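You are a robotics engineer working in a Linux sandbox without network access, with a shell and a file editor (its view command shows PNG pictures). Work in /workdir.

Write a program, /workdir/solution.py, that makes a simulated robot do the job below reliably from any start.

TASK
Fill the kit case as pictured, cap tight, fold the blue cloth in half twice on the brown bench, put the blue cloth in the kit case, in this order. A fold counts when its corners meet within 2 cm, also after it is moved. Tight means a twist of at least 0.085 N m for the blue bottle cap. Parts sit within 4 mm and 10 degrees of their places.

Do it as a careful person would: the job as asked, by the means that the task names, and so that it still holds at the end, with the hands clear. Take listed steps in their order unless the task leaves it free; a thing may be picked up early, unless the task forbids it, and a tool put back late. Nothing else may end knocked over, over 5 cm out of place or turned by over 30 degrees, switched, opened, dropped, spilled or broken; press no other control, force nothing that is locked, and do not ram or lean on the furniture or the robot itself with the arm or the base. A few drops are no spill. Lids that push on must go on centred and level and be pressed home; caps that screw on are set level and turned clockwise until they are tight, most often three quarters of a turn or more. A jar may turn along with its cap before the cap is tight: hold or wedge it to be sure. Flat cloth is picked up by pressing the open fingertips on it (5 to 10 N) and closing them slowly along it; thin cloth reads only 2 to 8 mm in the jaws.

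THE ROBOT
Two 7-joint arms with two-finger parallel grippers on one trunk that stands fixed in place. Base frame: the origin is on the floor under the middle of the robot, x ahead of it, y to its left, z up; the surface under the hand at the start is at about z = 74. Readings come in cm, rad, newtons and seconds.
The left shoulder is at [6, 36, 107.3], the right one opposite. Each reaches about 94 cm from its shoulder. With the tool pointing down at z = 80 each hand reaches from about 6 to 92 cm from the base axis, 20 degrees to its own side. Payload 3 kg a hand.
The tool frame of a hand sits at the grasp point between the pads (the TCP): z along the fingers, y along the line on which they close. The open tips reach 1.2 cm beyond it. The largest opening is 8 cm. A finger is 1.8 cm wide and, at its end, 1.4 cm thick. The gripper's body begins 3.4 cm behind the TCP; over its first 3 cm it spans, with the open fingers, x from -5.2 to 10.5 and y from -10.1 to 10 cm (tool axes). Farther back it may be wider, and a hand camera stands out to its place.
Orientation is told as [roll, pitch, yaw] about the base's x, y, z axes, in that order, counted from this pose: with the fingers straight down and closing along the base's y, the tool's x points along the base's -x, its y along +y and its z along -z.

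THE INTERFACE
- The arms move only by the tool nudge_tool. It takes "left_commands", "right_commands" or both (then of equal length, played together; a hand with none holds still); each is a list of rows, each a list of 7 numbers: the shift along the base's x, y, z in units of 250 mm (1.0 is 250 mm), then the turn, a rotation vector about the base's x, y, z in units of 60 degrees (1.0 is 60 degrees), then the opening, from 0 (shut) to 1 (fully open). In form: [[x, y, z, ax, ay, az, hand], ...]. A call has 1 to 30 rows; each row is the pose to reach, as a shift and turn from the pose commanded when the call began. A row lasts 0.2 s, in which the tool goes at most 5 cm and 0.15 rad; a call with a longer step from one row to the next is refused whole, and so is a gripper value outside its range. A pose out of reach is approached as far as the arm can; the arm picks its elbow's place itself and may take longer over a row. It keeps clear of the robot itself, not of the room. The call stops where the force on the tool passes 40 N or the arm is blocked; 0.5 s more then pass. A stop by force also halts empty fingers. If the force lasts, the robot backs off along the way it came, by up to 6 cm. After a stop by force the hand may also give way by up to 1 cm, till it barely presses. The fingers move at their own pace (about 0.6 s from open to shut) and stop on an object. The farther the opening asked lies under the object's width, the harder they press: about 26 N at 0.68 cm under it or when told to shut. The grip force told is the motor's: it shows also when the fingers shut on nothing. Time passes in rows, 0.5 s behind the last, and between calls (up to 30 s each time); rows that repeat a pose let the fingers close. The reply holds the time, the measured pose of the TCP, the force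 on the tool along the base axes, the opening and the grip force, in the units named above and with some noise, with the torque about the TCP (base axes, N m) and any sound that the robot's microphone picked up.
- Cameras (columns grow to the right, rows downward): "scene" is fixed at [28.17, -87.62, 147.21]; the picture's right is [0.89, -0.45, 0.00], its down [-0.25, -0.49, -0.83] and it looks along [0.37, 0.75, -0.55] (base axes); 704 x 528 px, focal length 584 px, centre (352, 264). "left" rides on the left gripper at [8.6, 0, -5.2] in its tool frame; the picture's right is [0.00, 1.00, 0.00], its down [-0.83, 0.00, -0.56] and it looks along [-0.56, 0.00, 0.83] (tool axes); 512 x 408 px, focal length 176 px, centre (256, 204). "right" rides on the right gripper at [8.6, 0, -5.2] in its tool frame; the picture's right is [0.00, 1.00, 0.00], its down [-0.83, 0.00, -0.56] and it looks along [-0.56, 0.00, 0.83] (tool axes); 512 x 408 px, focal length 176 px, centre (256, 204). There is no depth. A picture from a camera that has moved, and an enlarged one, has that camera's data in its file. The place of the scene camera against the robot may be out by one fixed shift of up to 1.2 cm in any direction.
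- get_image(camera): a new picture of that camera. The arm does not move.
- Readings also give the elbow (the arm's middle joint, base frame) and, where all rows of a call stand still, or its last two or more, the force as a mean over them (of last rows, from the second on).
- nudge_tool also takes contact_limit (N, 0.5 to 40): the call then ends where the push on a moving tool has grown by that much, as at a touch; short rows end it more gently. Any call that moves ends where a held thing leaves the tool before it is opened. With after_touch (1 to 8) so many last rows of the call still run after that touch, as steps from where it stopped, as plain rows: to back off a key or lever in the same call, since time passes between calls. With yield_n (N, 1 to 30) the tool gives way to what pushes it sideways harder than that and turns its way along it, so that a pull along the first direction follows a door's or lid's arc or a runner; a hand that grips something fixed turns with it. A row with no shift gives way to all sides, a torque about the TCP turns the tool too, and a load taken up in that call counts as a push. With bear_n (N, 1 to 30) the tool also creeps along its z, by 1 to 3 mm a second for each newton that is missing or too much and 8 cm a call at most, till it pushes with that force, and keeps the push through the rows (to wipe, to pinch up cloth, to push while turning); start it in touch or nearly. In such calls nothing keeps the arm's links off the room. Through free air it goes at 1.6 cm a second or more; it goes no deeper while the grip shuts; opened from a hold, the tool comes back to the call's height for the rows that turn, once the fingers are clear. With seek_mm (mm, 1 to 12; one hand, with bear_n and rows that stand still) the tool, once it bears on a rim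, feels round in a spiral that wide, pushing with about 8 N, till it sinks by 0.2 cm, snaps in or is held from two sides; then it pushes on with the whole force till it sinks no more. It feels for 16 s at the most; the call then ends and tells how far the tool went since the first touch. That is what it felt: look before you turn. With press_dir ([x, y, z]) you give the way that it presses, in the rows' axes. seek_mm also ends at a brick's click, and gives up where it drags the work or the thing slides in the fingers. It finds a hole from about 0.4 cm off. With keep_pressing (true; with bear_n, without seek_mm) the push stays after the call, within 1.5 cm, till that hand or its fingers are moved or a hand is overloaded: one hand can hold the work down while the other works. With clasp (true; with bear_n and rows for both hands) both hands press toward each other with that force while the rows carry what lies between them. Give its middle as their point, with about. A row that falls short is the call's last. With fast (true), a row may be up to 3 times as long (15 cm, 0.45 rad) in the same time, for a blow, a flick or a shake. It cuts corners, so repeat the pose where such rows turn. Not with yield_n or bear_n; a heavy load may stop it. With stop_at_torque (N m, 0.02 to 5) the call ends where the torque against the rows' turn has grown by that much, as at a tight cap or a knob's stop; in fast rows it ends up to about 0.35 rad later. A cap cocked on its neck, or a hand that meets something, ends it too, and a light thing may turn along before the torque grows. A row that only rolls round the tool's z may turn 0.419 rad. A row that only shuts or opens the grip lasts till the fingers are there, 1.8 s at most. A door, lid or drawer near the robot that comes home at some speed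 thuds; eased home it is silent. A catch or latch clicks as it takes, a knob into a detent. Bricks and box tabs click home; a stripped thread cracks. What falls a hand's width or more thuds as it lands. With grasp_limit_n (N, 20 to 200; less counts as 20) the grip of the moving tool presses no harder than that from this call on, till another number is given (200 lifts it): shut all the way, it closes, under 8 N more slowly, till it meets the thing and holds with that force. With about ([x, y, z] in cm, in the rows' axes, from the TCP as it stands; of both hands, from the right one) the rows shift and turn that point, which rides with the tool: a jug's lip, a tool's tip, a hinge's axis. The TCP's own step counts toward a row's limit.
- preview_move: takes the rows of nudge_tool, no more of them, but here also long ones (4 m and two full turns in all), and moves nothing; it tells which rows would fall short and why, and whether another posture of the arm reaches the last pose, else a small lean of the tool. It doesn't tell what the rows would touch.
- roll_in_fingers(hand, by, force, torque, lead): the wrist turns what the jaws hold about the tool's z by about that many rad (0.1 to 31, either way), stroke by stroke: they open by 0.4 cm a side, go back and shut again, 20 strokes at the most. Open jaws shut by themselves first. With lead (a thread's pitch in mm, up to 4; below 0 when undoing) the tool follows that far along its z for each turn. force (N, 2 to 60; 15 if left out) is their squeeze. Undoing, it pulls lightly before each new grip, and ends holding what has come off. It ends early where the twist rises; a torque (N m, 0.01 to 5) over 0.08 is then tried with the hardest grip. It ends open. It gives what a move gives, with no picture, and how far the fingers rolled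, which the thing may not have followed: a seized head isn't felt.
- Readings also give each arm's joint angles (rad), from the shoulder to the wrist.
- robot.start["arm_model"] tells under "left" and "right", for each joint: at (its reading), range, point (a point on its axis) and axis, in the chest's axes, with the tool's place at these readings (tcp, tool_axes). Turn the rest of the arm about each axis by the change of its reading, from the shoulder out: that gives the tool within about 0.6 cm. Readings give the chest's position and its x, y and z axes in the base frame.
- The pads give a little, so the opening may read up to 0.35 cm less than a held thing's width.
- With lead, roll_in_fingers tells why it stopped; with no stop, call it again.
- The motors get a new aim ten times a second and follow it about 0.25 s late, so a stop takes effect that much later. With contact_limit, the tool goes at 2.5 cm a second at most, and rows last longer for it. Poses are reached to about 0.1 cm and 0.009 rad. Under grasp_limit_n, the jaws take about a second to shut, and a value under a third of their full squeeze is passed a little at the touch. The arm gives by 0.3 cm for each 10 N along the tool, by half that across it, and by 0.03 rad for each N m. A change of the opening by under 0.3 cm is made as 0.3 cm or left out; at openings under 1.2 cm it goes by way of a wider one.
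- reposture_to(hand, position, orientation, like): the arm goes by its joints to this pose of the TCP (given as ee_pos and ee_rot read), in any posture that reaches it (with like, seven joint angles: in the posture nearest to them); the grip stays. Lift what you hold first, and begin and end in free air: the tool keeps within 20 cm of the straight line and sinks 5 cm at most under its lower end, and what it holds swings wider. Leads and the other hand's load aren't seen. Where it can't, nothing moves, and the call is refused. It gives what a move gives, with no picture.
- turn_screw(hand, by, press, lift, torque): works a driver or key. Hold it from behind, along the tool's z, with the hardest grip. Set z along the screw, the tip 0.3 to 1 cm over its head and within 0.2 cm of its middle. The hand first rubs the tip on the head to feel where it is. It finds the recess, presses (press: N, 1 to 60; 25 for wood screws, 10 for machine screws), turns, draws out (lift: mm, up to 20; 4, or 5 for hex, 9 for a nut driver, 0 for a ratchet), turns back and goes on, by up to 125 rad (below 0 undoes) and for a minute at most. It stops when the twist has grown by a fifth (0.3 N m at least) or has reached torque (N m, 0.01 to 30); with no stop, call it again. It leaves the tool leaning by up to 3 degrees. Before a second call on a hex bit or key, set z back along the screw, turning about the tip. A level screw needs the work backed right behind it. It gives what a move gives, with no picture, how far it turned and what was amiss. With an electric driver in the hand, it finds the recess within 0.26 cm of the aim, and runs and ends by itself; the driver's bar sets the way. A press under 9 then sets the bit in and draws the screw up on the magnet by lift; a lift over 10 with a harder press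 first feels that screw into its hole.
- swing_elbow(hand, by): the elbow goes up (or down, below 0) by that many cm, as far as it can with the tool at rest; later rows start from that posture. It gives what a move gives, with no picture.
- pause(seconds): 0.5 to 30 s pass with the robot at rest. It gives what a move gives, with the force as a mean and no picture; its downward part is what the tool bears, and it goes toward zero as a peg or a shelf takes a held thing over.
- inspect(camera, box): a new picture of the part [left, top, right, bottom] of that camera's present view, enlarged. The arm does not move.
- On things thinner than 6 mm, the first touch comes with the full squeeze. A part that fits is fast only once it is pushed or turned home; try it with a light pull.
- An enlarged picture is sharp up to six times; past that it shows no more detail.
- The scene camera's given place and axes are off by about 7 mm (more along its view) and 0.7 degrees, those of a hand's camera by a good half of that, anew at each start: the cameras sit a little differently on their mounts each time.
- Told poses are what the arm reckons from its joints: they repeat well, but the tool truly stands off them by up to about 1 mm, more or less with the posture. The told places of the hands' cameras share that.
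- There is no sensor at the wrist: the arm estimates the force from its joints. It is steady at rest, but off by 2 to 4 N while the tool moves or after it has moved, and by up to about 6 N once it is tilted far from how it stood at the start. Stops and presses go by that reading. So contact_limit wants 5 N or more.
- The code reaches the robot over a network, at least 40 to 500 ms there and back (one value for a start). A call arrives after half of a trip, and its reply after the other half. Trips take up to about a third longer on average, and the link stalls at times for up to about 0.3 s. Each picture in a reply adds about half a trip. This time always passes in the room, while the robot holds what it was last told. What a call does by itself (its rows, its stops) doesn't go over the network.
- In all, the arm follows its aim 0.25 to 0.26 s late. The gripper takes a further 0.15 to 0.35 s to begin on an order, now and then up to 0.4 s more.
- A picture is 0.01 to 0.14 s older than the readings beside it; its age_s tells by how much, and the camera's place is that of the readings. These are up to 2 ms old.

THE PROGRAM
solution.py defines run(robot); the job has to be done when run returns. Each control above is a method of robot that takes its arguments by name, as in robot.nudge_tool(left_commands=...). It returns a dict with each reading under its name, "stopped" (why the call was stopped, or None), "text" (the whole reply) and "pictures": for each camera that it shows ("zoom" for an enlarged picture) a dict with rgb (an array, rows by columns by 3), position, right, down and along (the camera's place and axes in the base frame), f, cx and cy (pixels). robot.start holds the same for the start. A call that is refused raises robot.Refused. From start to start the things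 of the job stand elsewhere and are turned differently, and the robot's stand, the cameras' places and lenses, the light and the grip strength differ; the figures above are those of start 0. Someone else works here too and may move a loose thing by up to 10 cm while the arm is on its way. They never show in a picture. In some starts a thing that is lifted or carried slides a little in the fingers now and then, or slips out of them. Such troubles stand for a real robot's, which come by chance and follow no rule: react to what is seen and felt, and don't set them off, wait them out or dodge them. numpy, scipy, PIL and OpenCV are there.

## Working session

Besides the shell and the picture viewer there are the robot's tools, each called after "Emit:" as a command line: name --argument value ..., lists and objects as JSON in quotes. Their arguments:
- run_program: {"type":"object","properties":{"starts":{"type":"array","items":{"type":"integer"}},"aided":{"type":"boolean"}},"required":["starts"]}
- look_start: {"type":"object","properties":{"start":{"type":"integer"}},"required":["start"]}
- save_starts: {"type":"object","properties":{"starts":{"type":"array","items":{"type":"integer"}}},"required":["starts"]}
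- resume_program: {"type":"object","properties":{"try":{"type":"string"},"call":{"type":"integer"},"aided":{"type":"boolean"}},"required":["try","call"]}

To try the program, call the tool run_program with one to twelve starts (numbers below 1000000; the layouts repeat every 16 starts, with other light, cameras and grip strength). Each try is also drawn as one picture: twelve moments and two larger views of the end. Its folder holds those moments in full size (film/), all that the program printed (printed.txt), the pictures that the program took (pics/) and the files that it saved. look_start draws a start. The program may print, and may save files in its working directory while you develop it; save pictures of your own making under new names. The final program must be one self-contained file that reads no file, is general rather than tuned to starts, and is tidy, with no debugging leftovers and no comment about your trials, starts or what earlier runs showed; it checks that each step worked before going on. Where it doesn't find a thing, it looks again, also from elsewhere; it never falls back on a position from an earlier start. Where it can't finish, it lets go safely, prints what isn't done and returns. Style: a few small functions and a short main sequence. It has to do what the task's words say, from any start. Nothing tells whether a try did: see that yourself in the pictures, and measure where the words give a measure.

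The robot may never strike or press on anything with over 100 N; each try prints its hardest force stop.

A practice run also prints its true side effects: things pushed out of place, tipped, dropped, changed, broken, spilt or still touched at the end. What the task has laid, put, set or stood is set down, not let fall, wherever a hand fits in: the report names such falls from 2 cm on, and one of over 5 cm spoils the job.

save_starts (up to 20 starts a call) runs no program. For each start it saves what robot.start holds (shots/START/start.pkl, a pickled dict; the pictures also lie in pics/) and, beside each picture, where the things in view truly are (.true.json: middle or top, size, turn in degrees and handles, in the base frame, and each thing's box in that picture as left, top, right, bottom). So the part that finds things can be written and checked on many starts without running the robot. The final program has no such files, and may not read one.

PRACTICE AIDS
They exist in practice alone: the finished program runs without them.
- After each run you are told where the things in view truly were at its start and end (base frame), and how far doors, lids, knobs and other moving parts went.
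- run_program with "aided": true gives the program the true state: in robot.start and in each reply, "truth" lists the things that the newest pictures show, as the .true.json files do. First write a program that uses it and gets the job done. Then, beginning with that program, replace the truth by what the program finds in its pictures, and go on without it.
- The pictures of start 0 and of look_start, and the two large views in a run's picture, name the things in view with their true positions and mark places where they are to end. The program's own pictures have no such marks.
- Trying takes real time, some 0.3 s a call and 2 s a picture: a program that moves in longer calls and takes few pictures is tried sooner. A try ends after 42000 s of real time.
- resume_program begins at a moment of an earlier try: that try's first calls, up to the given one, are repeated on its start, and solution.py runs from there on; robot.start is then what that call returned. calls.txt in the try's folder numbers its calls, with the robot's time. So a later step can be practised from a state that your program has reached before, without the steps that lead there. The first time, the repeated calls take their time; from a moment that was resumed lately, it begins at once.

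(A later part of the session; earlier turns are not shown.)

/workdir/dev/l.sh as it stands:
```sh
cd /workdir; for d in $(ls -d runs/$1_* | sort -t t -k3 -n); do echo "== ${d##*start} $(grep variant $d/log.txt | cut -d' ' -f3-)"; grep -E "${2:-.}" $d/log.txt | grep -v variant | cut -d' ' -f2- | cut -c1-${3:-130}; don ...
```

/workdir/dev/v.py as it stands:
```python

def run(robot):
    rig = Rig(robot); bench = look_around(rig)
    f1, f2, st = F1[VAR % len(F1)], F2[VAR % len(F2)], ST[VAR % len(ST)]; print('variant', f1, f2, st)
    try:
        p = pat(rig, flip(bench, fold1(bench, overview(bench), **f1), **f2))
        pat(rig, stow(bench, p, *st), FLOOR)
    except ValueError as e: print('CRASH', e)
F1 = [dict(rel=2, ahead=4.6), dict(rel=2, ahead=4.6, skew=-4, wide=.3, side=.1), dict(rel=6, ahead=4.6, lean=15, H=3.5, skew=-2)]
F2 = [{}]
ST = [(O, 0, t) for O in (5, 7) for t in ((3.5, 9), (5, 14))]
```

Emit:
run_program --starts '[0,16,32,48,64,80,100,116,132,148,164,180]' --aided true

```text
start 0: the program ran to its end; ended at 90 s after 44 calls; force stops 0; side effects: silver cloth is still touched; picture: runs/040_start0/film.png
truly, at the start (base frame, cm): silver dip bottle middle [71.6, 45.4, 77.6], turned 162.0 degrees; red polish pot middle [42.6, 40.7, 76.1], turned 57.0 degrees; round brush middle [70.7, 36.8, 79.2], turned 89.0 degrees; blue bottle cap middle [42.3, 31.1, 74.8], turned 29.0 degrees; white pot lid middle [52.6, 33.1, 74.5], turned 79.0 degrees; blue cloth middle [51.8, 6.5, 74.0], its own corners [[35.5, 21.6, 74.1], [36.8, -8.7, 74.1], [67.1, -8.0, 74.1], [65.9, 22.2, 74.1]], 100% lying open; brown bench top [64.0, 8.0, 74.0], turned -90.0 degrees; kit case top [46.0, -22.0, 74.4], turned -90.0 degrees; brush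 block middle [70.7, 36.8, 75.2], turned -91.0 degrees; kit case middle [49.0, -22.0, 75.5], turned -90.0 degrees
truly, at the end (base frame, cm): silver dip bottle middle [71.6, 45.4, 77.6], turned 162.0 degrees; red polish pot middle [42.6, 40.7, 76.1], turned 57.0 degrees; round brush middle [70.7, 36.8, 79.2], turned 89.0 degrees; blue bottle cap middle [42.3, 31.1, 74.8], turned 29.0 degrees; white pot lid middle [52.6, 33.1, 74.5], turned 79.0 degrees; blue cloth middle [47.2, 17.5, 75.4], its own corners [[52.2, 24.5, 81.9], [42.4, 23.6, 75.5], [46.9, 7.4, 74.1], [37.1, 20.1, 74.1]], 31% lying open; brown bench top [64.0, 8.0, 74.0], turned -90.0 degrees; kit case top [46.0, -22.0, 74.4], turned -90.0 degrees; kit case middle [49.0, -22.0, 75.5], turned -90.0 degrees; brush block middle [70.7, 36.8, 75.2], turned -91.0 degrees; care kit leaflet middle [84.4, -3.9, 87.3], turned -85.0 degrees

start 16: the program ran to its end; ended at 84 s after 43 calls; force stops 0; side effects: silver cloth is still touched; picture: runs/040_start16/film.png
truly, at the start (base frame, cm): silver dip bottle middle [71.6, 45.4, 77.6], turned 162.0 degrees; red polish pot middle [42.6, 40.7, 76.1], turned 57.0 degrees; round brush middle [70.7, 36.8, 79.2], turned 89.0 degrees; blue bottle cap middle [42.3, 31.1, 74.8], turned 29.0 degrees; white pot lid middle [52.6, 33.1, 74.5], turned 79.0 degrees; blue cloth middle [51.8, 6.5, 74.0], its own corners [[35.5, 21.6, 74.1], [36.8, -8.7, 74.1], [67.1, -8.0, 74.1], [65.9, 22.2, 74.1]], 100% lying open; brown bench top [64.0, 8.0, 74.0], turned -90.0 degrees; kit case top [46.0, -22.0, 74.4], turned -90.0 degrees; care kit leaflet middle [84.4, -3.9, 87.3], turned -85.0 degrees; kit case middle [49.0, -22.0, 75.5],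 turned -90.0 degrees; brush block middle [70.7, 36.8, 75.2], turned -91.0 degrees
truly, at the end (base frame, cm): silver dip bottle middle [71.6, 45.4, 77.6], turned 162.0 degrees; red polish pot middle [42.6, 40.7, 76.1], turned 57.0 degrees; round brush middle [70.7, 36.8, 79.2], turned 89.0 degrees; blue bottle cap middle [42.3, 31.1, 74.8], turned 29.0 degrees; white pot lid middle [52.6, 33.1, 74.5], turned 79.0 degrees; blue cloth middle [46.6, 0.3, 75.8], its own corners [[40.3, -7.6, 74.1], [52.0, -5.4, 82.1], [36.6, -1.8, 74.5], [48.5, 8.6, 74.1]], 30% lying open; brown bench top [64.0, 8.0, 74.0], turned -90.0 degrees; kit case top [46.0, -22.0, 74.4], turned -90.0 degrees; kit case middle [49.0, -22.0, 75.5], turned -90.0 degrees; brush block middle [70.7, 36.8, 75.2], turned -91.0 degrees; care kit leaflet middle [84.4, -3.9, 87.3], turned -85.0 degrees

start 32: the program ran to its end; ended at 96 s after 46 calls; force stops 0; side effects: silver cloth is still touched; picture: runs/040_start32/film.png
truly, at the start (base frame, cm): silver dip bottle middle [71.6, 45.4, 77.6], turned 162.0 degrees; red polish pot middle [42.6, 40.7, 76.1], turned 57.0 degrees; round brush middle [70.7, 36.8, 79.2], turned 89.0 degrees; blue bottle cap middle [42.3, 31.1, 74.8], turned 29.0 degrees; white pot lid middle [52.6, 33.1, 74.5], turned 79.0 degrees; blue cloth middle [51.8, 6.5, 74.0], its own corners [[35.5, 21.6, 74.1], [36.8, -8.7, 74.1], [67.1, -8.0, 74.1], [65.9, 22.2, 74.1]], 100% lying open; brown bench top [64.0, 8.0, 74.0], turned -90.0 degrees; kit case top [46.0, -22.0, 74.4], turned -90.0 degrees; brush block middle [70.7, 36.8, 75.2], turned -91.0 degrees; kit case middle [49.0, -22.0, 75.5], turned -90.0 degrees
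truly, at the end (base frame, cm): silver dip bottle middle [71.6, 45.4, 77.6], turned 162.0 degrees; red polish pot middle [42.6, 40.7, 76.1], turned 57.0 degrees; round brush middle [70.7, 36.8, 79.2], turned 89.0 degrees; blue bottle cap middle [42.3, 31.1, 74.8], turned 29.0 degrees; white pot lid middle [52.6, 33.1, 74.5], turned 79.0 degrees; blue cloth middle [46.7, 16.5, 75.7], its own corners [[52.3, 24.3, 82.0], [40.7, 23.6, 74.1], [48.8, 7.3, 74.1], [37.6, 21.1, 74.1]], 29% lying open; brown bench top [64.0, 8.0, 74.0], turned -90.0 degrees; kit case top [46.0, -22.0, 74.4], turned -90.0 degrees; kit case middle [49.0, -22.0, 75.5], turned -90.0 degrees; brush block middle [70.7, 36.8, 75.2], turned -91.0 degrees; care kit leaflet middle [84.4, -3.9, 87.3], turned -85.0 degrees

start 48: the program ran to its end; ended at 99 s after 47 calls; force stops 1, the hardest at 43 N; side effects: silver cloth is still touched; picture: runs/040_start48/film.png
truly, at the start (base frame, cm): silver dip bottle middle [71.6, 45.4, 77.6], turned 162.0 degrees; red polish pot middle [42.6, 40.7, 76.1], turned 57.0 degrees; round brush middle [70.7, 36.8, 79.2], turned 89.0 degrees; blue bottle cap middle [42.3, 31.1, 74.8], turned 29.0 degrees; white pot lid middle [52.6, 33.1, 74.5], turned 79.0 degrees; blue cloth middle [51.8, 6.5, 74.0], its own corners [[35.5, 21.6, 74.1], [36.8, -8.7, 74.1], [67.1, -8.0, 74.1], [65.9, 22.2, 74.1]], 100% lying open; brown bench top [64.0, 8.0, 74.0], turned -90.0 degrees; kit case top [46.0, -22.0, 74.4], turned -90.0 degrees; care kit leaflet middle [84.4, -3.9, 87.3], turned -85.0 degrees; brush block middle [70.7, 36.8, 75.2], turned -91.0 degrees; kit case middle [49.0, -22.0, 75.5], turned -90.0 degrees
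truly, at the end (base frame, cm): silver dip bottle middle [71.6, 45.4, 77.6], turned 162.0 degrees; red polish pot middle [42.6, 40.7, 76.1], turned 57.0 degrees; round brush middle [70.7, 36.8, 79.2], turned 89.0 degrees; blue bottle cap middle [42.3, 31.1, 74.8], turned 29.0 degrees; white pot lid middle [52.6, 33.1, 74.5], turned 79.0 degrees; blue cloth middle [47.7, 16.8, 75.8], its own corners [[52.0, 24.5, 81.9], [43.9, 22.0, 75.6], [49.4, 6.8, 74.1], [37.7, 18.3, 75.8]], 31% lying open; brown bench top [64.0, 8.0, 74.0], turned -90.0 degrees; kit case top [46.0, -22.0, 74.4], turned -90.0 degrees; kit case middle [49.0, -22.0, 75.5], turned -90.0 degrees; brush block middle [70.7, 36.8, 75.2], turned -91.0 degrees; care kit leaflet middle [84.4, -3.9, 87.3], turned -85.0 degrees

start 64: the program ran to its end; ended at 88 s after 45 calls; force stops 1, the hardest at 43 N; side effects: silver cloth is still touched; picture: runs/040_start64/film.png
truly, at the start (base frame, cm): silver dip bottle middle [71.6, 45.4, 77.6], turned 162.0 degrees; red polish pot middle [42.6, 40.7, 76.1], turned 57.0 degrees; round brush middle [70.7, 36.8, 79.2], turned 89.0 degrees; blue bottle cap middle [42.3, 31.1, 74.8], turned 29.0 degrees; white pot lid middle [52.6, 33.1, 74.5], turned 79.0 degrees; blue cloth middle [51.8, 6.5, 74.0], its own corners [[35.5, 21.6, 74.1], [36.8, -8.7, 74.1], [67.1, -8.0, 74.1], [65.9, 22.2, 74.1]], 100% lying open; brown bench top [64.0, 8.0, 74.0], turned -90.0 degrees; kit case top [46.0, -22.0, 74.4], turned -90.0 degrees; kit case middle [49.0, -22.0, 75.5], turned -90.0 degrees; care kit leaflet middle [84.4, -3.9, 87.3], turned -85.0 degrees; brush block middle [70.7, 36.8, 75.2], turned -91.0 degrees
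truly, at the end (base frame, cm): silver dip bottle middle [71.6, 45.4, 77.6], turned 162.0 degrees; red polish pot middle [42.6, 40.7, 76.1], turned 57.0 degrees; round brush middle [70.7, 36.8, 79.2], turned 89.0 degrees; blue bottle cap middle [42.3, 31.1, 74.8], turned 29.0 degrees; white pot lid middle [52.6, 33.1, 74.5], turned 79.0 degrees; blue cloth middle [47.0, 16.9, 75.5], its own corners [[52.0, 24.5, 82.0], [43.3, 23.4, 75.9], [46.9, 7.4, 74.1], [37.1, 20.0, 74.1]], 31% lying open; brown bench top [64.0, 8.0, 74.0], turned -90.0 degrees; kit case top [46.0, -22.0, 74.4], turned -90.0 degrees; kit case middle [49.0, -22.0, 75.5], turned -90.0 degrees; brush block middle [70.7, 36.8, 75.2], turned -91.0 degrees; care kit leaflet middle [84.4, -3.9, 87.3], turned -85.0 degrees

start 80: the program ran to its end; ended at 94 s after 44 calls; force stops 1, the hardest at 52 N; side effects: silver cloth is still touched; picture: runs/040_start80/film.png
truly, at the start (base frame, cm): silver dip bottle middle [71.6, 45.4, 77.6], turned 162.0 degrees; red polish pot middle [42.6, 40.7, 76.1], turned 57.0 degrees; round brush middle [70.7, 36.8, 79.2], turned 89.0 degrees; blue bottle cap middle [42.3, 31.1, 74.8], turned 29.0 degrees; white pot lid middle [52.6, 33.1, 74.5], turned 79.0 degrees; blue cloth middle [51.8, 6.5, 74.0], its own corners [[35.5, 21.6, 74.1], [36.8, -8.7, 74.1], [67.1, -8.0, 74.1], [65.9, 22.2, 74.1]], 100% lying open; brown bench top [64.0, 8.0, 74.0], turned -90.0 degrees; kit case top [46.0, -22.0, 74.4], turned -90.0 degrees; brush block middle [70.7, 36.8, 75.2], turned -91.0 degrees; care kit leaflet middle [84.4, -3.9, 87.3], turned -85.0 degrees; kit case middle [49.0, -22.0, 75.5], turned -90.0 degrees
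truly, at the end (base frame, cm): silver dip bottle middle [71.6, 45.4, 77.6], turned 162.0 degrees; red polish pot middle [42.6, 40.7, 76.1], turned 57.0 degrees; round brush middle [70.7, 36.8, 79.2], turned 89.0 degrees; blue bottle cap middle [42.3, 31.1, 74.8], turned 29.0 degrees; white pot lid middle [52.6, 33.1, 74.5], turned 79.0 degrees; blue cloth middle [46.6, 0.6, 75.8], its own corners [[40.8, -7.3, 74.8], [52.1, -5.3, 82.0], [37.3, -5.4, 74.1], [48.6, 8.3, 74.1]], 31% lying open; brown bench top [64.0, 8.0, 74.0], turned -90.0 degrees; kit case top [46.0, -22.0, 74.4], turned -90.0 degrees; kit case middle [49.0, -22.0, 75.5], turned -90.0 degrees; brush block middle [70.7, 36.8, 75.2], turned -91.0 degrees; care kit leaflet middle [84.4, -3.9, 87.3], turned -85.0 degrees

start 100: the program ran to its end; ended at 190 s after 85 calls; force stops 1, the hardest at 45 N; side effects: none; picture: runs/040_start100/film.png
truly, at the start (base frame, cm): silver dip bottle middle [42.5, 38.1, 77.6], turned -62.0 degrees; red polish pot middle [51.6, 26.2, 76.1], turned -141.0 degrees; round brush middle [58.8, 34.0, 79.2], turned 97.0 degrees; blue bottle cap middle [57.8, 27.0, 74.8], turned -94.0 degrees; white pot lid middle [41.2, 30.8, 74.5], turned 141.0 degrees; blue cloth middle [49.1, 2.2, 74.0], its own corners [[33.4, 17.9, 74.1], [33.5, -12.3, 74.1], [63.8, -12.9, 74.1], [63.8, 17.4, 74.1]], 100% lying open; brown bench top [64.0, 3.0, 74.0], turned -90.0 degrees; kit case top [46.0, -27.0, 74.4], turned -90.0 degrees; brush block middle [58.8, 34.0, 75.2], turned -83.0 degrees; kit case middle [49.0, -27.0, 75.5], turned -90.0 degrees; care kit leaflet middle [85.4, 14.3, 87.3], turned -95.0 degrees
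truly, at the end (base frame, cm): silver dip bottle middle [42.5, 38.1, 77.6], turned -62.0 degrees; red polish pot middle [51.6, 26.2, 76.1], turned -141.0 degrees; round brush middle [58.8, 34.0, 79.2], turned 97.0 degrees; blue bottle cap middle [57.8, 27.0, 74.8], turned -94.0 degrees; white pot lid middle [41.2, 30.8, 74.5], turned 141.0 degrees; blue cloth middle [49.7, -28.3, 75.9], its own corners [[39.4, -24.9, 74.5], [53.5, -24.8, 74.4], [50.0, -24.1, 74.5], [41.2, -22.5, 74.5]], 20% lying open; brown bench top [64.0, 3.0, 74.0], turned -90.0 degrees; kit case top [46.0, -27.0, 74.4], turned -90.0 degrees; kit case middle [49.0, -27.0, 75.5], turned -90.0 degrees; brush block middle [58.8, 34.0, 75.2], turned -83.0 degrees

start 116: the program ran to its end; ended at 85 s after 43 calls; force stops 0; side effects: silver cloth is still touched; picture: runs/040_start116/film.png
truly, at the start (base frame, cm): silver dip bottle middle [42.5, 38.1, 77.6], turned -62.0 degrees; red polish pot middle [51.6, 26.2, 76.1], turned -141.0 degrees; round brush middle [58.8, 34.0, 79.2], turned 97.0 degrees; blue bottle cap middle [57.8, 26.9, 74.8], turned -94.0 degrees; white pot lid middle [41.2, 30.7, 74.5], turned 141.0 degrees; blue cloth middle [49.1, 2.2, 74.0], its own corners [[33.4, 17.9, 74.1], [33.5, -12.4, 74.1], [63.8, -12.9, 74.1], [63.8, 17.4, 74.1]], 100% lying open; brown bench top [64.0, 3.0, 74.0], turned -90.0 degrees; kit case top [46.0, -27.0, 74.4], turned -90.0 degrees; brush block middle [58.8, 34.0, 75.2], turned -83.0 degrees; kit case middle [49.0, -27.0, 75.5], turned -90.0 degrees; care kit leaflet middle [85.5, 14.3, 87.3], turned -95.0 degrees
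truly, at the end (base frame, cm): silver dip bottle middle [42.5, 38.1, 77.6], turned -62.0 degrees; red polish pot middle [51.6, 26.2, 76.1], turned -141.0 degrees; round brush middle [58.8, 34.0, 79.2], turned 97.0 degrees; blue bottle cap middle [57.8, 26.9, 74.8], turned -94.0 degrees; white pot lid middle [41.2, 30.7, 74.5], turned 141.0 degrees; blue cloth middle [43.6, -4.0, 75.8], its own corners [[37.9, -13.6, 74.1], [49.4, -10.4, 82.1], [33.8, -10.6, 74.1], [45.5, 3.8, 74.1]], 31% lying open; brown bench top [64.0, 3.0, 74.0], turned -90.0 degrees; brush block middle [58.8, 34.0, 75.2], turned -83.0 degrees; kit case middle [49.0, -27.0, 75.5], turned -90.0 degrees; care kit leaflet middle [85.5, 14.3, 87.3], turned -95.0 degrees

start 132: the program ran to its end; ended at 204 s after 83 calls; force stops 0; side effects: none; picture: runs/040_start132/film.png
truly, at the start (base frame, cm): silver dip bottle middle [42.5, 38.1, 77.6], turned -62.0 degrees; red polish pot middle [51.6, 26.2, 76.1], turned -141.0 degrees; round brush middle [58.8, 34.0, 79.2], turned 97.0 degrees; blue bottle cap middle [57.8, 26.9, 74.8], turned -94.0 degrees; white pot lid middle [41.2, 30.7, 74.5], turned 141.0 degrees; blue cloth middle [49.1, 2.2, 74.0], its own corners [[33.4, 17.9, 74.1], [33.5, -12.4, 74.1], [63.8, -12.9, 74.1], [63.8, 17.4, 74.1]], 100% lying open; brown bench top [64.0, 3.0, 74.0], turned -90.0 degrees; kit case top [46.0, -27.0, 74.4], turned -90.0 degrees; brush block middle [58.8, 34.0, 75.2], turned -83.0 degrees; kit case middle [49.0, -27.0, 75.5], turned -90.0 degrees; care kit leaflet middle [85.5, 14.3, 87.3], turned -95.0 degrees
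truly, at the end (base frame, cm): silver dip bottle middle [42.5, 38.1, 77.6], turned -62.0 degrees; red polish pot middle [51.6, 26.2, 76.1], turned -141.0 degrees; round brush middle [58.8, 34.0, 79.2], turned 97.0 degrees; blue bottle cap middle [57.8, 26.9, 74.8], turned -94.0 degrees; white pot lid middle [41.2, 30.7, 74.5], turned 141.0 degrees; blue cloth middle [48.7, -22.1, 75.8], its own corners [[40.1, -21.6, 75.0], [38.6, -22.8, 75.0], [41.6, -7.8, 74.1], [61.7, -20.4, 77.7]], 39% lying open; brown bench top [64.0, 3.0, 74.0], turned -90.0 degrees; kit case top [46.0, -27.0, 74.4], turned -90.0 degrees; kit case middle [49.0, -27.0, 75.5], turned -90.0 degrees; brush block middle [58.8, 34.0, 75.2], turned -83.0 degrees; care kit leaflet middle [85.5, 14.3, 87.3], turned -95.0 degrees

start 148: the program ran to its end; ended at 175 s after 84 calls; force stops 0; side effects: none; picture: runs/040_start148/film.png
truly, at the start (base frame, cm): silver dip bottle middle [42.5, 38.1, 77.6], turned -62.0 degrees; red polish pot middle [51.6, 26.2, 76.1], turned -141.0 degrees; round brush middle [58.8, 34.0, 79.2], turned 97.0 degrees; blue bottle cap middle [57.8, 26.9, 74.8], turned -94.0 degrees; white pot lid middle [41.2, 30.7, 74.5], turned 141.0 degrees; blue cloth middle [49.1, 2.2, 74.0], its own corners [[33.4, 17.9, 74.1], [33.5, -12.4, 74.1], [63.8, -12.9, 74.1], [63.8, 17.4, 74.1]], 100% lying open; brown bench top [64.0, 3.0, 74.0], turned -90.0 degrees; kit case top [46.0, -27.0, 74.4], turned -90.0 degrees; kit case middle [49.0, -27.0, 75.5], turned -90.0 degrees; brush block middle [58.8, 34.0, 75.2], turned -83.0 degrees; care kit leaflet middle [85.5, 14.3, 87.3], turned -95.0 degrees
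truly, at the end (base frame, cm): silver dip bottle middle [42.5, 38.1, 77.6], turned -62.0 degrees; red polish pot middle [51.6, 26.2, 76.1], turned -141.0 degrees; round brush middle [58.8, 34.0, 79.2], turned 97.0 degrees; blue bottle cap middle [57.8, 26.9, 74.8], turned -94.0 degrees; white pot lid middle [41.2, 30.7, 74.5], turned 141.0 degrees; blue cloth middle [47.4, -29.4, 75.6], its own corners [[39.0, -21.8, 74.5], [39.5, -30.4, 74.6], [39.9, -28.9, 74.5], [40.9, -21.4, 74.5]], 25% lying open; brown bench top [64.0, 3.0, 74.0], turned -90.0 degrees; kit case top [46.0, -27.0, 74.4], turned -90.0 degrees; kit case middle [49.0, -27.0, 75.5], turned -90.0 degrees; brush block middle [58.8, 34.0, 75.2], turned -83.0 degrees

start 164: the program ran to its end; ended at 107 s after 43 calls; force stops 0; side effects: silver cloth is still touched; picture: runs/040_start164/film.png
truly, at the start (base frame, cm): silver dip bottle middle [42.5, 38.1, 77.6], turned -62.0 degrees; red polish pot middle [51.6, 26.2, 76.1], turned -141.0 degrees; round brush middle [58.8, 34.0, 79.2], turned 97.0 degrees; blue bottle cap middle [57.8, 26.9, 74.8], turned -94.0 degrees; white pot lid middle [41.2, 30.7, 74.5], turned 141.0 degrees; blue cloth middle [49.1, 2.2, 74.0], its own corners [[33.4, 17.9, 74.1], [33.5, -12.4, 74.1], [63.8, -12.9, 74.1], [63.8, 17.4, 74.1]], 100% lying open; brown bench top [64.0, 3.0, 74.0], turned -90.0 degrees; kit case top [46.0, -27.0, 74.4], turned -90.0 degrees; brush block middle [58.8, 34.0, 75.2], turned -83.0 degrees; kit case middle [49.0, -27.0, 75.5], turned -90.0 degrees
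truly, at the end (base frame, cm): silver dip bottle middle [42.5, 38.1, 77.6], turned -62.0 degrees; red polish pot middle [51.6, 26.2, 76.1], turned -141.0 degrees; round brush middle [58.8, 34.0, 79.2], turned 97.0 degrees; blue bottle cap middle [57.8, 26.9, 74.8], turned -94.0 degrees; white pot lid middle [41.2, 30.7, 74.5], turned 141.0 degrees; blue cloth middle [43.6, -4.0, 75.5], its own corners [[38.1, -13.5, 74.2], [49.4, -10.4, 82.0], [34.1, -12.4, 74.1], [45.8, 3.2, 74.1]], 33% lying open; brown bench top [64.0, 3.0, 74.0], turned -90.0 degrees; kit case top [46.0, -27.0, 74.4], turned -90.0 degrees; brush block middle [58.8, 34.0, 75.2], turned -83.0 degrees; kit case middle [49.0, -27.0, 75.5], turned -90.0 degrees; care kit leaflet middle [85.5, 14.3, 87.3], turned -95.0 degrees

start 180: the program ran to its end; ended at 87 s after 43 calls; force stops 0; side effects: silver cloth is still touched; picture: runs/040_start180/film.png
truly, at the start (base frame, cm): silver dip bottle middle [42.5, 38.1, 77.6], turned -62.0 degrees; red polish pot middle [51.6, 26.2, 76.1], turned -141.0 degrees; round brush middle [58.8, 34.0, 79.2], turned 97.0 degrees; blue bottle cap middle [57.8, 27.0, 74.8], turned -94.0 degrees; white pot lid middle [41.2, 30.8, 74.5], turned 141.0 degrees; blue cloth middle [49.1, 2.2, 74.0], its own corners [[33.4, 17.9, 74.1], [33.5, -12.3, 74.1], [63.8, -12.9, 74.1], [63.8, 17.4, 74.1]], 100% lying open; brown bench top [64.0, 3.0, 74.0], turned -90.0 degrees; kit case top [46.0, -27.0, 74.4], turned -90.0 degrees; kit case middle [49.0, -27.0, 75.5], turned -90.0 degrees; brush block middle [58.8, 34.0, 75.2], turned -83.0 degrees; care kit leaflet middle [85.4, 14.3, 87.3], turned -95.0 degrees
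truly, at the end (base frame, cm): silver dip bottle middle [42.5, 38.1, 77.6], turned -62.0 degrees; red polish pot middle [51.6, 26.2, 76.1], turned -141.0 degrees; round brush middle [58.8, 34.0, 79.2], turned 97.0 degrees; blue bottle cap middle [57.8, 27.0, 74.8], turned -94.0 degrees; white pot lid middle [41.2, 30.8, 74.5], turned 141.0 degrees; blue cloth middle [44.3, -4.8, 75.7], its own corners [[39.2, -12.3, 74.1], [49.4, -10.2, 82.1], [36.9, -16.2, 76.5], [47.9, 4.0, 74.1]], 36% lying open; brown bench top [64.0, 3.0, 74.0], turned -90.0 degrees; kit case top [46.0, -27.0, 74.4], turned -90.0 degrees; brush block middle [58.8, 34.0, 75.2], turned -83.0 degrees; kit case middle [49.0, -27.0, 75.5], turned -90.0 degrees; care kit leaflet middle [85.4, 14.3, 87.3], turned -95.0 degrees
```

```bash
sh /workdir/dev/l.sh 040 'shut|f1err|SP|STOP|inner|reach|CRASH' | grep -v fold2 | tr -s ' '
```

```text
== 0 {'rel': 2, 'ahead': 4.6} {} (5, 0, (3.5, 9))
 shut 0.24 0.0 75.33 75.39
CRASH max() iterable argument is empty
== 16 {'rel': 2, 'ahead': 4.6, 'skew': -4, 'wide': 0.3, 'side': 0.1} {} (5, 0, (5, 14))
 shut 0.0 0.21 75.37 75.32
CRASH max() iterable argument is empty
== 32 {'rel': 6, 'ahead': 4.6, 'lean': 15, 'H': 3.5, 'skew': -2} {} (7, 0, (3.5, 9))
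 shut 0.19 0.0 75.35 75.34
CRASH max() iterable argument is empty
== 48 {'rel': 2, 'ahead': 4.6} {} (7, 0, (5, 14))
STOP #42 stopped in row 11 (left hand): the force on the tool passed its limit at 43 N (the readings are from after the stop); the
 shut 0.24 0.0 75.36 75.35
CRASH max() iterable argument is empty
== 64 {'rel': 2, 'ahead': 4.6, 'skew': -4, 'wide': 0.3, 'side': 0.1} {} (5, 0, (3.5, 9))
STOP #40 stopped in row 6 (left hand): the force on the tool passed its limit at 43 N (the readings are from after the stop); the 
 shut 0.22 0.0 75.32 75.36
CRASH max() iterable argument is empty
== 80 {'rel': 6, 'ahead': 4.6, 'lean': 15, 'H': 3.5, 'skew': -2} {} (5, 0, (5, 14))
STOP #40 stopped in row 13 (left hand): the force on the tool passed its limit at 52 N (the readings are from after the stop); the
 shut 0.0 0.23 75.33 75.33
CRASH max() iterable argument is empty
== 100 {'rel': 2, 'ahead': 4.6} {} (7, 0, (3.5, 9))
STOP #40 stopped in row 11 (left hand): the force on the tool passed its limit at 45 N (the readings are from after the stop); the
 shut 0.21 0.21 75.35 75.34
f1err [-0.8 -0.6 0. ] [0.8 0.4 0.1] 75.8
 shut 0.35 75.40
 pat x -0.9 2.9 2.7 y -0.4 -3.6 -7.5 z 0.0 0.1 0.1 top 3.6 0.29 SP 8.0
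 shut 0.29 75.51
 grip x -2.1 -0.6 -0.8 y -0.9 -0.7 -3.8 z 3.6 0.0 0.3 top 3.7 0.28 SP 4.6
case x -2.8 11.2 7.7 y -2.1 -2.0 -1.3 z 2.0 0.0 0.1 top 6.5 0.19 SP 14.1
 pat x -1.8 12.3 8.8 y -2.4 -2.3 -1.6 z 0.0 -0.1 0.0 top 6.4 0.2 SP 14.1
== 116 {'rel': 2, 'ahead': 4.6, 'skew': -4, 'wide': 0.3, 'side': 0.1} {} (7, 0, (5, 14))
 shut 0.0 0.22 75.33 75.37
CRASH max() iterable argument is empty
== 132 {'rel': 6, 'ahead': 4.6, 'lean': 15, 'H': 3.5, 'skew': -2} {} (5, 0, (3.5, 9))
 shut 0.23 0.23 75.35 75.34
f1err [-0.4 -0.6 0.1] [0.8 0.3 0.1] 75.9
 shut 0.34 75.45
 pat x -0.9 6.1 -4.1 y -0.4 -9.4 -22.4 z 0.0 0.1 0.0 top 2.5 0.37 SP 22.8
 shut 0.19 75.44
 grip x -0.6 3.4 -7.0 y -0.6 -6.3 -19.2 z 0.1 0.1 0.0 top 2.5 0.35 SP 20.4
case x -21.6 -23.1 -20.1 y -1.2 -2.4 12.7 z -2.7 -2.7 -3.6 top 5.3 0.39 SP 24.0
 pat x -21.6 -23.1 -20.1 y -1.2 -2.4 12.6 z -2.7 -2.7 -3.6 top 5.3 0.39 SP 24.0
== 148 {'rel': 2, 'ahead': 4.6} {} (5, 0, (5, 14))
 shut 0.22 0.24 75.33 75.34
f1err [-0.6 -0.7 0. ] [1.4 0. 0.2] 75.9
 shut 0.35 75.36
 pat x -0.7 3.9 3.2 y -0.6 -3.9 -5.7 z 0.0 0.1 0.1 top 3.1 0.29 SP 6.5
 shut 0.22 75.59
 grip x 0.3 1.1 0.3 y -0.9 -1.0 -2.7 z 1.0 0.2 0.2 top 3.0 0.27 SP 2.7
case x -1.8 -1.5 -1.1 y -0.2 -8.9 -7.3 z 0.0 0.1 0.0 top 5.9 0.25 SP 9.0
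 pat x -1.9 -1.4 -1.0 y -0.4 -9.0 -7.5 z 0.0 0.1 0.0 top 5.9 0.25 SP 9.1
== 164 {'rel': 2, 'ahead': 4.6, 'skew': -4, 'wide': 0.3, 'side': 0.1} {} (7, 0, (3.5, 9))
 shut 0.0 0.23 75.34 75.34
CRASH max() iterable argument is empty
== 180 {'rel': 6, 'ahead': 4.6, 'lean': 15, 'H': 3.5, 'skew': -2} {} (7, 0, (5, 14))
 shut 0.0 0.18 75.35 75.36
CRASH max() iterable argument is empty
```

```bash
cd /workdir; ls; ls src dev; wc -l src/* dev/g2.py dev/v.py; cat dev/b.sh; cat dev/l.sh
```

```text
__pycache__
dev
pics
runs
shots
solution.py
src
start0
tmp
dev:
b.sh
col.py
dbg.py
e1.py
e10.py
e11.py
e12.py
e13.py
e14.py
e15.py
e2.py
e3.py
e4.py
e5.py
e6.py
e7.py
e8.py
e9.py
e_head.py
f1.py
f2.py
f3.py
f4.py
f5.py
f6.py
film.py
g1.py
g2.py
grid.py
l.sh
last.py
lib0.py
logs.sh
multi.py
pp.py
r1.py
sheet.py
sub.py
t1.py
t2.py
t3.py
t4.py
t5.py
table.py
v.py
vis.py

src:
a_head.py
b_see.py
c_rig.py
d_kit.py
z_main.py
   95 src/a_head.py
  153 src/b_see.py
  121 src/c_rig.py
  390 src/d_kit.py
    9 src/z_main.py
  119 dev/g2.py
   11 dev/v.py
  898 total
cd /workdir/src; cat a_head.py b_see.py c_rig.py d_kit.py z_main.py ../dev/dbg.py ../dev/g2.py ../dev/v.py > ../solution.py; python3 -m py_compile ../solution.py
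cd /workdir; for d in $(ls -d runs/$1_* | sort -t t -k3 -n); do echo "== ${d##*start} $(grep variant $d/log.txt | cut -d' ' -f3-)"; grep -E "${2:-.}" $d/log.txt | grep -v variant | cut -d' ' -f2- | cut -c1-${3:-130}; done
```

```bash
cd /workdir; cat src/a_head.py src/b_see.py
```

```text
"""Fill the care kit case, fold the blue cloth twice and lay it in the case.

Lengths are in cm and angles in degrees, in the base frame, unless a name says otherwise.
"""
from collections import namedtuple

import cv2
import numpy as np
from scipy.optimize import least_squares
from scipy.spatial.distance import cdist
from scipy.spatial.transform import Rotation

X, Y, Z = np.eye(3)
SIDE = {"left": 1, "right": -1}
BENCH, FLOOR, RIM = 74.0, 74.4, 77.0  # heights of the bench top and of the case's floor and rim
TIP = 1.2                             # fingertips beyond the tool point
HOVER = 89.0                          # tool height for close looks and for travel


class Failed(Exception):
    """A step could not be done."""


class Slipped(Failed):
    """A step went wrong in a way that a new attempt can mend."""


# ---------------------------------------------------------------- geometry

def unit(v):
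    return v / np.linalg.norm(v)


def at(p, z):
    return np.array([p[0], p[1], z], float)


def gap(p, q):
    return np.hypot(p[0] - q[0], p[1] - q[1])


def way(angle):
    return np.array([np.cos(np.radians(angle)), np.sin(np.radians(angle)), 0.0])


def bearing(v):
    return np.degrees(np.arctan2(v[1], v[0]))


def spin(axis, angle):
    return Rotation.from_rotvec(np.radians(angle) * axis)


def facing(yaw):
    """Fingers straight down, the camera looking along way(yaw), the jaws closing across it."""
    return spin(Z, yaw) * spin(Y, 180)


def pitch(direction, angle):
    """The turn that tips what is upright toward this direction."""
    return spin(np.cross(Z, direction), angle)


def shoulder(hand):
    return np.array([6.0, 36.0 * SIDE[hand], 0.0])


def within_reach(hand, p):
    """The nearest point that is neither too near the shoulder nor too far from it."""
    away = at(p, 0) - shoulder(hand)
    return at(shoulder(hand) + unit(away) * np.clip(np.linalg.norm(away), 30, 82), p[2])


def lathe(*rings):
    """Points on a round body, given as (height, radius) pairs."""
    return np.array([z * Z + r * way(a) for z, r in rings for a in range(0, 360, 10)])


def block(dx, dy, low, high):
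    return np.array([(x, y, z) for x in (-dx, dx) for y in (-dy, dy) for z in (low, high)])


# grip: height of the tool point over the foot; shape: the piece of the thing that has the colour.
Thing = namedtuple("Thing", "width height grip colour shape")
THINGS = {
    "bottle": Thing(3.4, 7.2, 4.4, "white", lathe((4.65, 1.78), (5.05, 1.75), (7.25, 0.92))),
    "cap": Thing(2.45, 1.6, 1.45, "navy", lathe((0.0, 1.21), (1.55, 1.26))),
    "pot": Thing(3.9, 4.3, 4.05, "red", lathe((0.1, 1.99), (3.7, 2.0), (4.3, 1.8))),
    "lid": Thing(4.0, 1.0, 1.4, "white", lathe((0.15, 2.06), (1.02, 2.07))),
    "brush": Thing(1.25, 9.4, 6.5, "black", lathe((7.05, 0.59), (8.7, 0.74), (9.25, 0.58))),
    "foam": Thing(6.0, 2.8, None, "slate", block(2.95, 10.28, 0.4, 2.8)),
}
# Colours along the axis, as (colour, heights), that tell which way a fallen part points.
TAILS = {"bottle": (("white", (0.4, 0.8)), ("blue", (1.8, 2.5, 3.2, 3.9))),
         "brush": (("orange", (0.6, 1.5, 2.5, 3.5, 4.5, 5.2)),)}


# ---------------------------------------------------------------- seeing

RAYS = np.array([way(a)[:2] for a in range(0, 360, 15)]).T


class View:
    """One picture with its camera; colours are taken relative to the gripper's grey."""

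    def __init__(self, picture, grey, mount):
        self.f, self.centre = picture["f"], np.array([picture["cx"], picture["cy"]])
        self.told = np.array(picture["position"]), np.array([picture[k] for k in ("right", "down", "along")])
        self.remount(mount)
        rgb = (cv2.GaussianBlur(np.float32(picture["rgb"]), (0, 0), 0.9) + 2) / (grey + 2)
        red, green, blue = np.moveaxis(np.log(rgb), 2, 0)
        self.warm, self.purple = red - blue, red + blue - 2 * green
        self.brown = (self.warm > 0.3) & (abs(self.purple) < 0.13)
        self.light = rgb[..., 1] / (np.median(rgb[self.brown, 1]) if self.brown.mean() > 0.05 else 0.55)
        self.masks = self.classify()

    def remount(self, mount):
        """Apply a correction (shift, then turn in degrees) given in the camera's own axes."""
        self.eye = self.told[0] + mount[:3] @ self.told[1]
        self.axes = Rotation.from_rotvec(np.radians(mount[3:])).as_matrix() @ self.told[1]

    def pixel(self, points):
        local = (points - self.eye) @ self.axes.T
        return self.centre + self.f * local[..., :2] / np.maximum(local[..., 2:], 1e-3)

    def point(self, pixels, z):
        ray = (pixels - self.centre) / self.f @ self.axes[:2] + self.axes[2]
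        return self.eye + ray * (z - self.eye[2]) / np.minimum(ray[..., 2:], -1e-3)

    def sample(self, layer, points):
        """The layer's values at these points; nan outside the picture."""
        u, v = np.moveaxis(np.floor(self.pixel(points)).astype(int), -1, 0)
        inside = (u >= 0) & (v >= 0) & (u < layer.shape[1]) & (v < layer.shape[0])
        return np.where(inside, layer[v * inside, u * inside], np.nan)

    def classify(self):
        warm, purple, light = self.warm, self.purple, self.light
        return {"white": (warm > -0.2) & (warm < 0.27) & (light > 0.9) & (purple < 0.07),
                "black": (warm > -0.3) & (warm < 0.22) & (light < 1.15),
                "slate": (warm > -0.25) & (warm + 0.2 * light < 0.21),
                "navy": (warm < -0.05) & (purple > 0.04) & (light < 1.1),
                "blue": (warm < -0.15) & (purple > -0.3),
                "orange": (warm > 0.64) & (purple < 0.15),
                "red": (warm > 0.05) & ((purple > 0.22) | (purple > 0.07) & (light > 1.3))}

    def outlines(self, colour):
        """The convex outline of each patch of this colour, as evenly spaced pixels."""
        size = 3 + 2 * int(0.1 * self.f / (self.eye[2] - BENCH))
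        disc = cv2.getStructuringElement(cv2.MORPH_ELLIPSE, (size, size))
        mask = np.uint8(self.masks[colour])
        mask = cv2.morphologyEx(mask, cv2.MORPH_CLOSE if colour == "red" else cv2.MORPH_OPEN, disc)
        for contour in cv2.findContours(mask, cv2.RETR_LIST, cv2.CHAIN_APPROX_SIMPLE)[0]:
            if cv2.contourArea(contour, oriented=True) < -15:
                hull = cv2.convexHull(contour)[:, 0] + 0.5
                run = np.cumsum(np.linalg.norm(hull - np.roll(hull, 1, 0), axis=1))
                even = np.linspace(0, run[-1], 80, endpoint=False)
                yield np.stack([np.interp(even, run, c, period=run[-1]) for c in hull.T], 1)

    def grain(self, points):
        """The size of a pixel at these points, in cm."""
        return (points.mean(0) - self.eye) @ self.axes[2] / self.f

    def excess(self, outline, points):
        """How far the outline reaches beyond the points' silhouette, in each direction."""
        return ((outline @ RAYS).max(0) - (self.pixel(points) @ RAYS).max(0)) * self.grain(points)

    def misfit(self, outline, points):
        """How far each point of the outline lies outside the points' silhouette."""
        pixels = self.pixel(points)
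        hull = pixels[cv2.convexHull(np.float32(pixels), returnPoints=False)[:, 0]]
        normals = (np.roll(hull, -1, 0) - hull) @ [[0, -1], [1, 0]]
        normals /= np.linalg.norm(normals, axis=1, keepdims=True) + 1e-12
        return (outline @ normals.T - (hull * normals).sum(1)).max(1) * self.grain(points)


# place: the middle of the foot, on the surface; yaw: for a lying part, the way from its foot to its top.
Sighting = namedtuple("Sighting", "error place yaw lying view outline")


def posed(points, place, yaw, lying=False):
    if lying:
        points = spin(Y, 90).apply(points) + points[:, 0].max() * Z
    return spin(Z, yaw).apply(points) + place


def fit(view, name, outline, level=BENCH, heading=None):
    """The pose that best explains the outline: upright, or lying along the heading."""
    shape, lying, yaw = THINGS[name].shape, heading is not None, heading or 0
    middle = posed(shape, level * Z, yaw, lying).mean(0)
    flat = view.point(outline, middle[2])
    start = at((flat.min(0) + flat.max(0)) / 2 - middle, level)
    if abs(view.excess(outline, posed(shape, start, yaw, lying)).mean()) > 0.15 * THINGS[name].width + 0.2:
        return None
    best = least_squares(lambda p: np.r_[view.misfit(outline, posed(shape, at(p, level), yaw + p[2], lying)),
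                                         p[2] * (1 if lying else 0.01)], at(start, 0), loss="soft_l1", f_scale=0.05)
    return Sighting(np.percentile(abs(best.fun), 70), at(best.x, level), yaw + best.x[2], lying, view, outline)


def fit_lying(view, name, outline, level):
    shape, ways = THINGS[name].shape, np.array([way(a) for a in range(0, 360, 2)])
    head = view.point(outline.mean(0), level + shape[:, 0].max())
    votes = np.mean([np.mean([view.sample(view.masks[colour], head + (z - shape[:, 2].mean()) * ways) == 1 for z in heights], 0)
                     for colour, heights in TAILS[name]], 0)
    return fit(view, name, outline, level, bearing(ways[votes > 0.7].sum(0))) if votes.max() > 0.7 else None


def plausible(name, seen):
    """Does the outline fit, has it bench or cloth around it, and is a blue label there only on the bottle?"""
    view, thing = seen.view, THINGS[name]
    distance = np.linalg.norm(seen.place - view.eye)
    if seen.error > 0.06 + 0.004 * distance + 0.04 * thing.shape[:, 1].max() or distance > 65:
        return False
    if name == "foam" or seen.lying:
        return True
    label = view.sample(view.masks["blue"], seen.place + lathe((2, 1.6), (3, 1.6))) == 1
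    spokes = seen.outline - seen.outline.mean(0)
    ring = view.point(seen.outline + spokes * (0.1 + 2.5 / np.linalg.norm(spokes, axis=1, keepdims=True)), BENCH)
    ground = view.sample(view.brown | view.masks["blue"] & (view.light > 0.95), ring) == 1
    return ground.mean() > 0.45 and label.mean() > 0.1 if name == "bottle" else ground.mean() > 0.75


def sightings(view, name, level=BENCH):
    """For each patch that may be the thing, its likeliest pose."""
    for outline in view.outlines(THINGS[name].colour):
        fits = [fit(view, name, outline, level), name in TAILS and fit_lying(view, name, outline, level)]
        fits = [seen for seen in fits if seen and plausible(name, seen)]
        if fits:
            yield min(fits, key=lambda seen: seen.error + 0.04 * seen.lying)


def spot(view, name, near=None, level=BENCH):
    """The best sighting of the thing in this view, or None."""
    return min(sightings(view, name, level), default=None,
               key=lambda seen: seen.error + (0 if near is None else 0.02 * gap(seen.place, near)))


def solve_mount(name, seen):
    """The camera correction that makes several sightings of one thing agree, and what misfit is left."""
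    def residuals(p):
        mount, place, yaw, stretch, blur = p[:6], at(p[6:8], BENCH), p[8], p[9:11], p[11]
        points = posed(THINGS[name].shape * (1 + at(stretch, 0)), place, yaw)
        for s in seen:
            s.view.remount(mount)
        misfits = [s.view.misfit(s.outline, points) + blur * s.view.grain(points) for s in seen]
        return np.r_[np.concatenate(misfits), 0.08 * mount, yaw / 100, 2 * stretch]
    start = np.r_[np.zeros(6), seen[0].place[:2], seen[0].yaw, np.zeros(3)]
    best = least_squares(residuals, start, loss="soft_l1", f_scale=0.03)
    return best.x[:6], np.percentile(abs(best.fun), 85)
```

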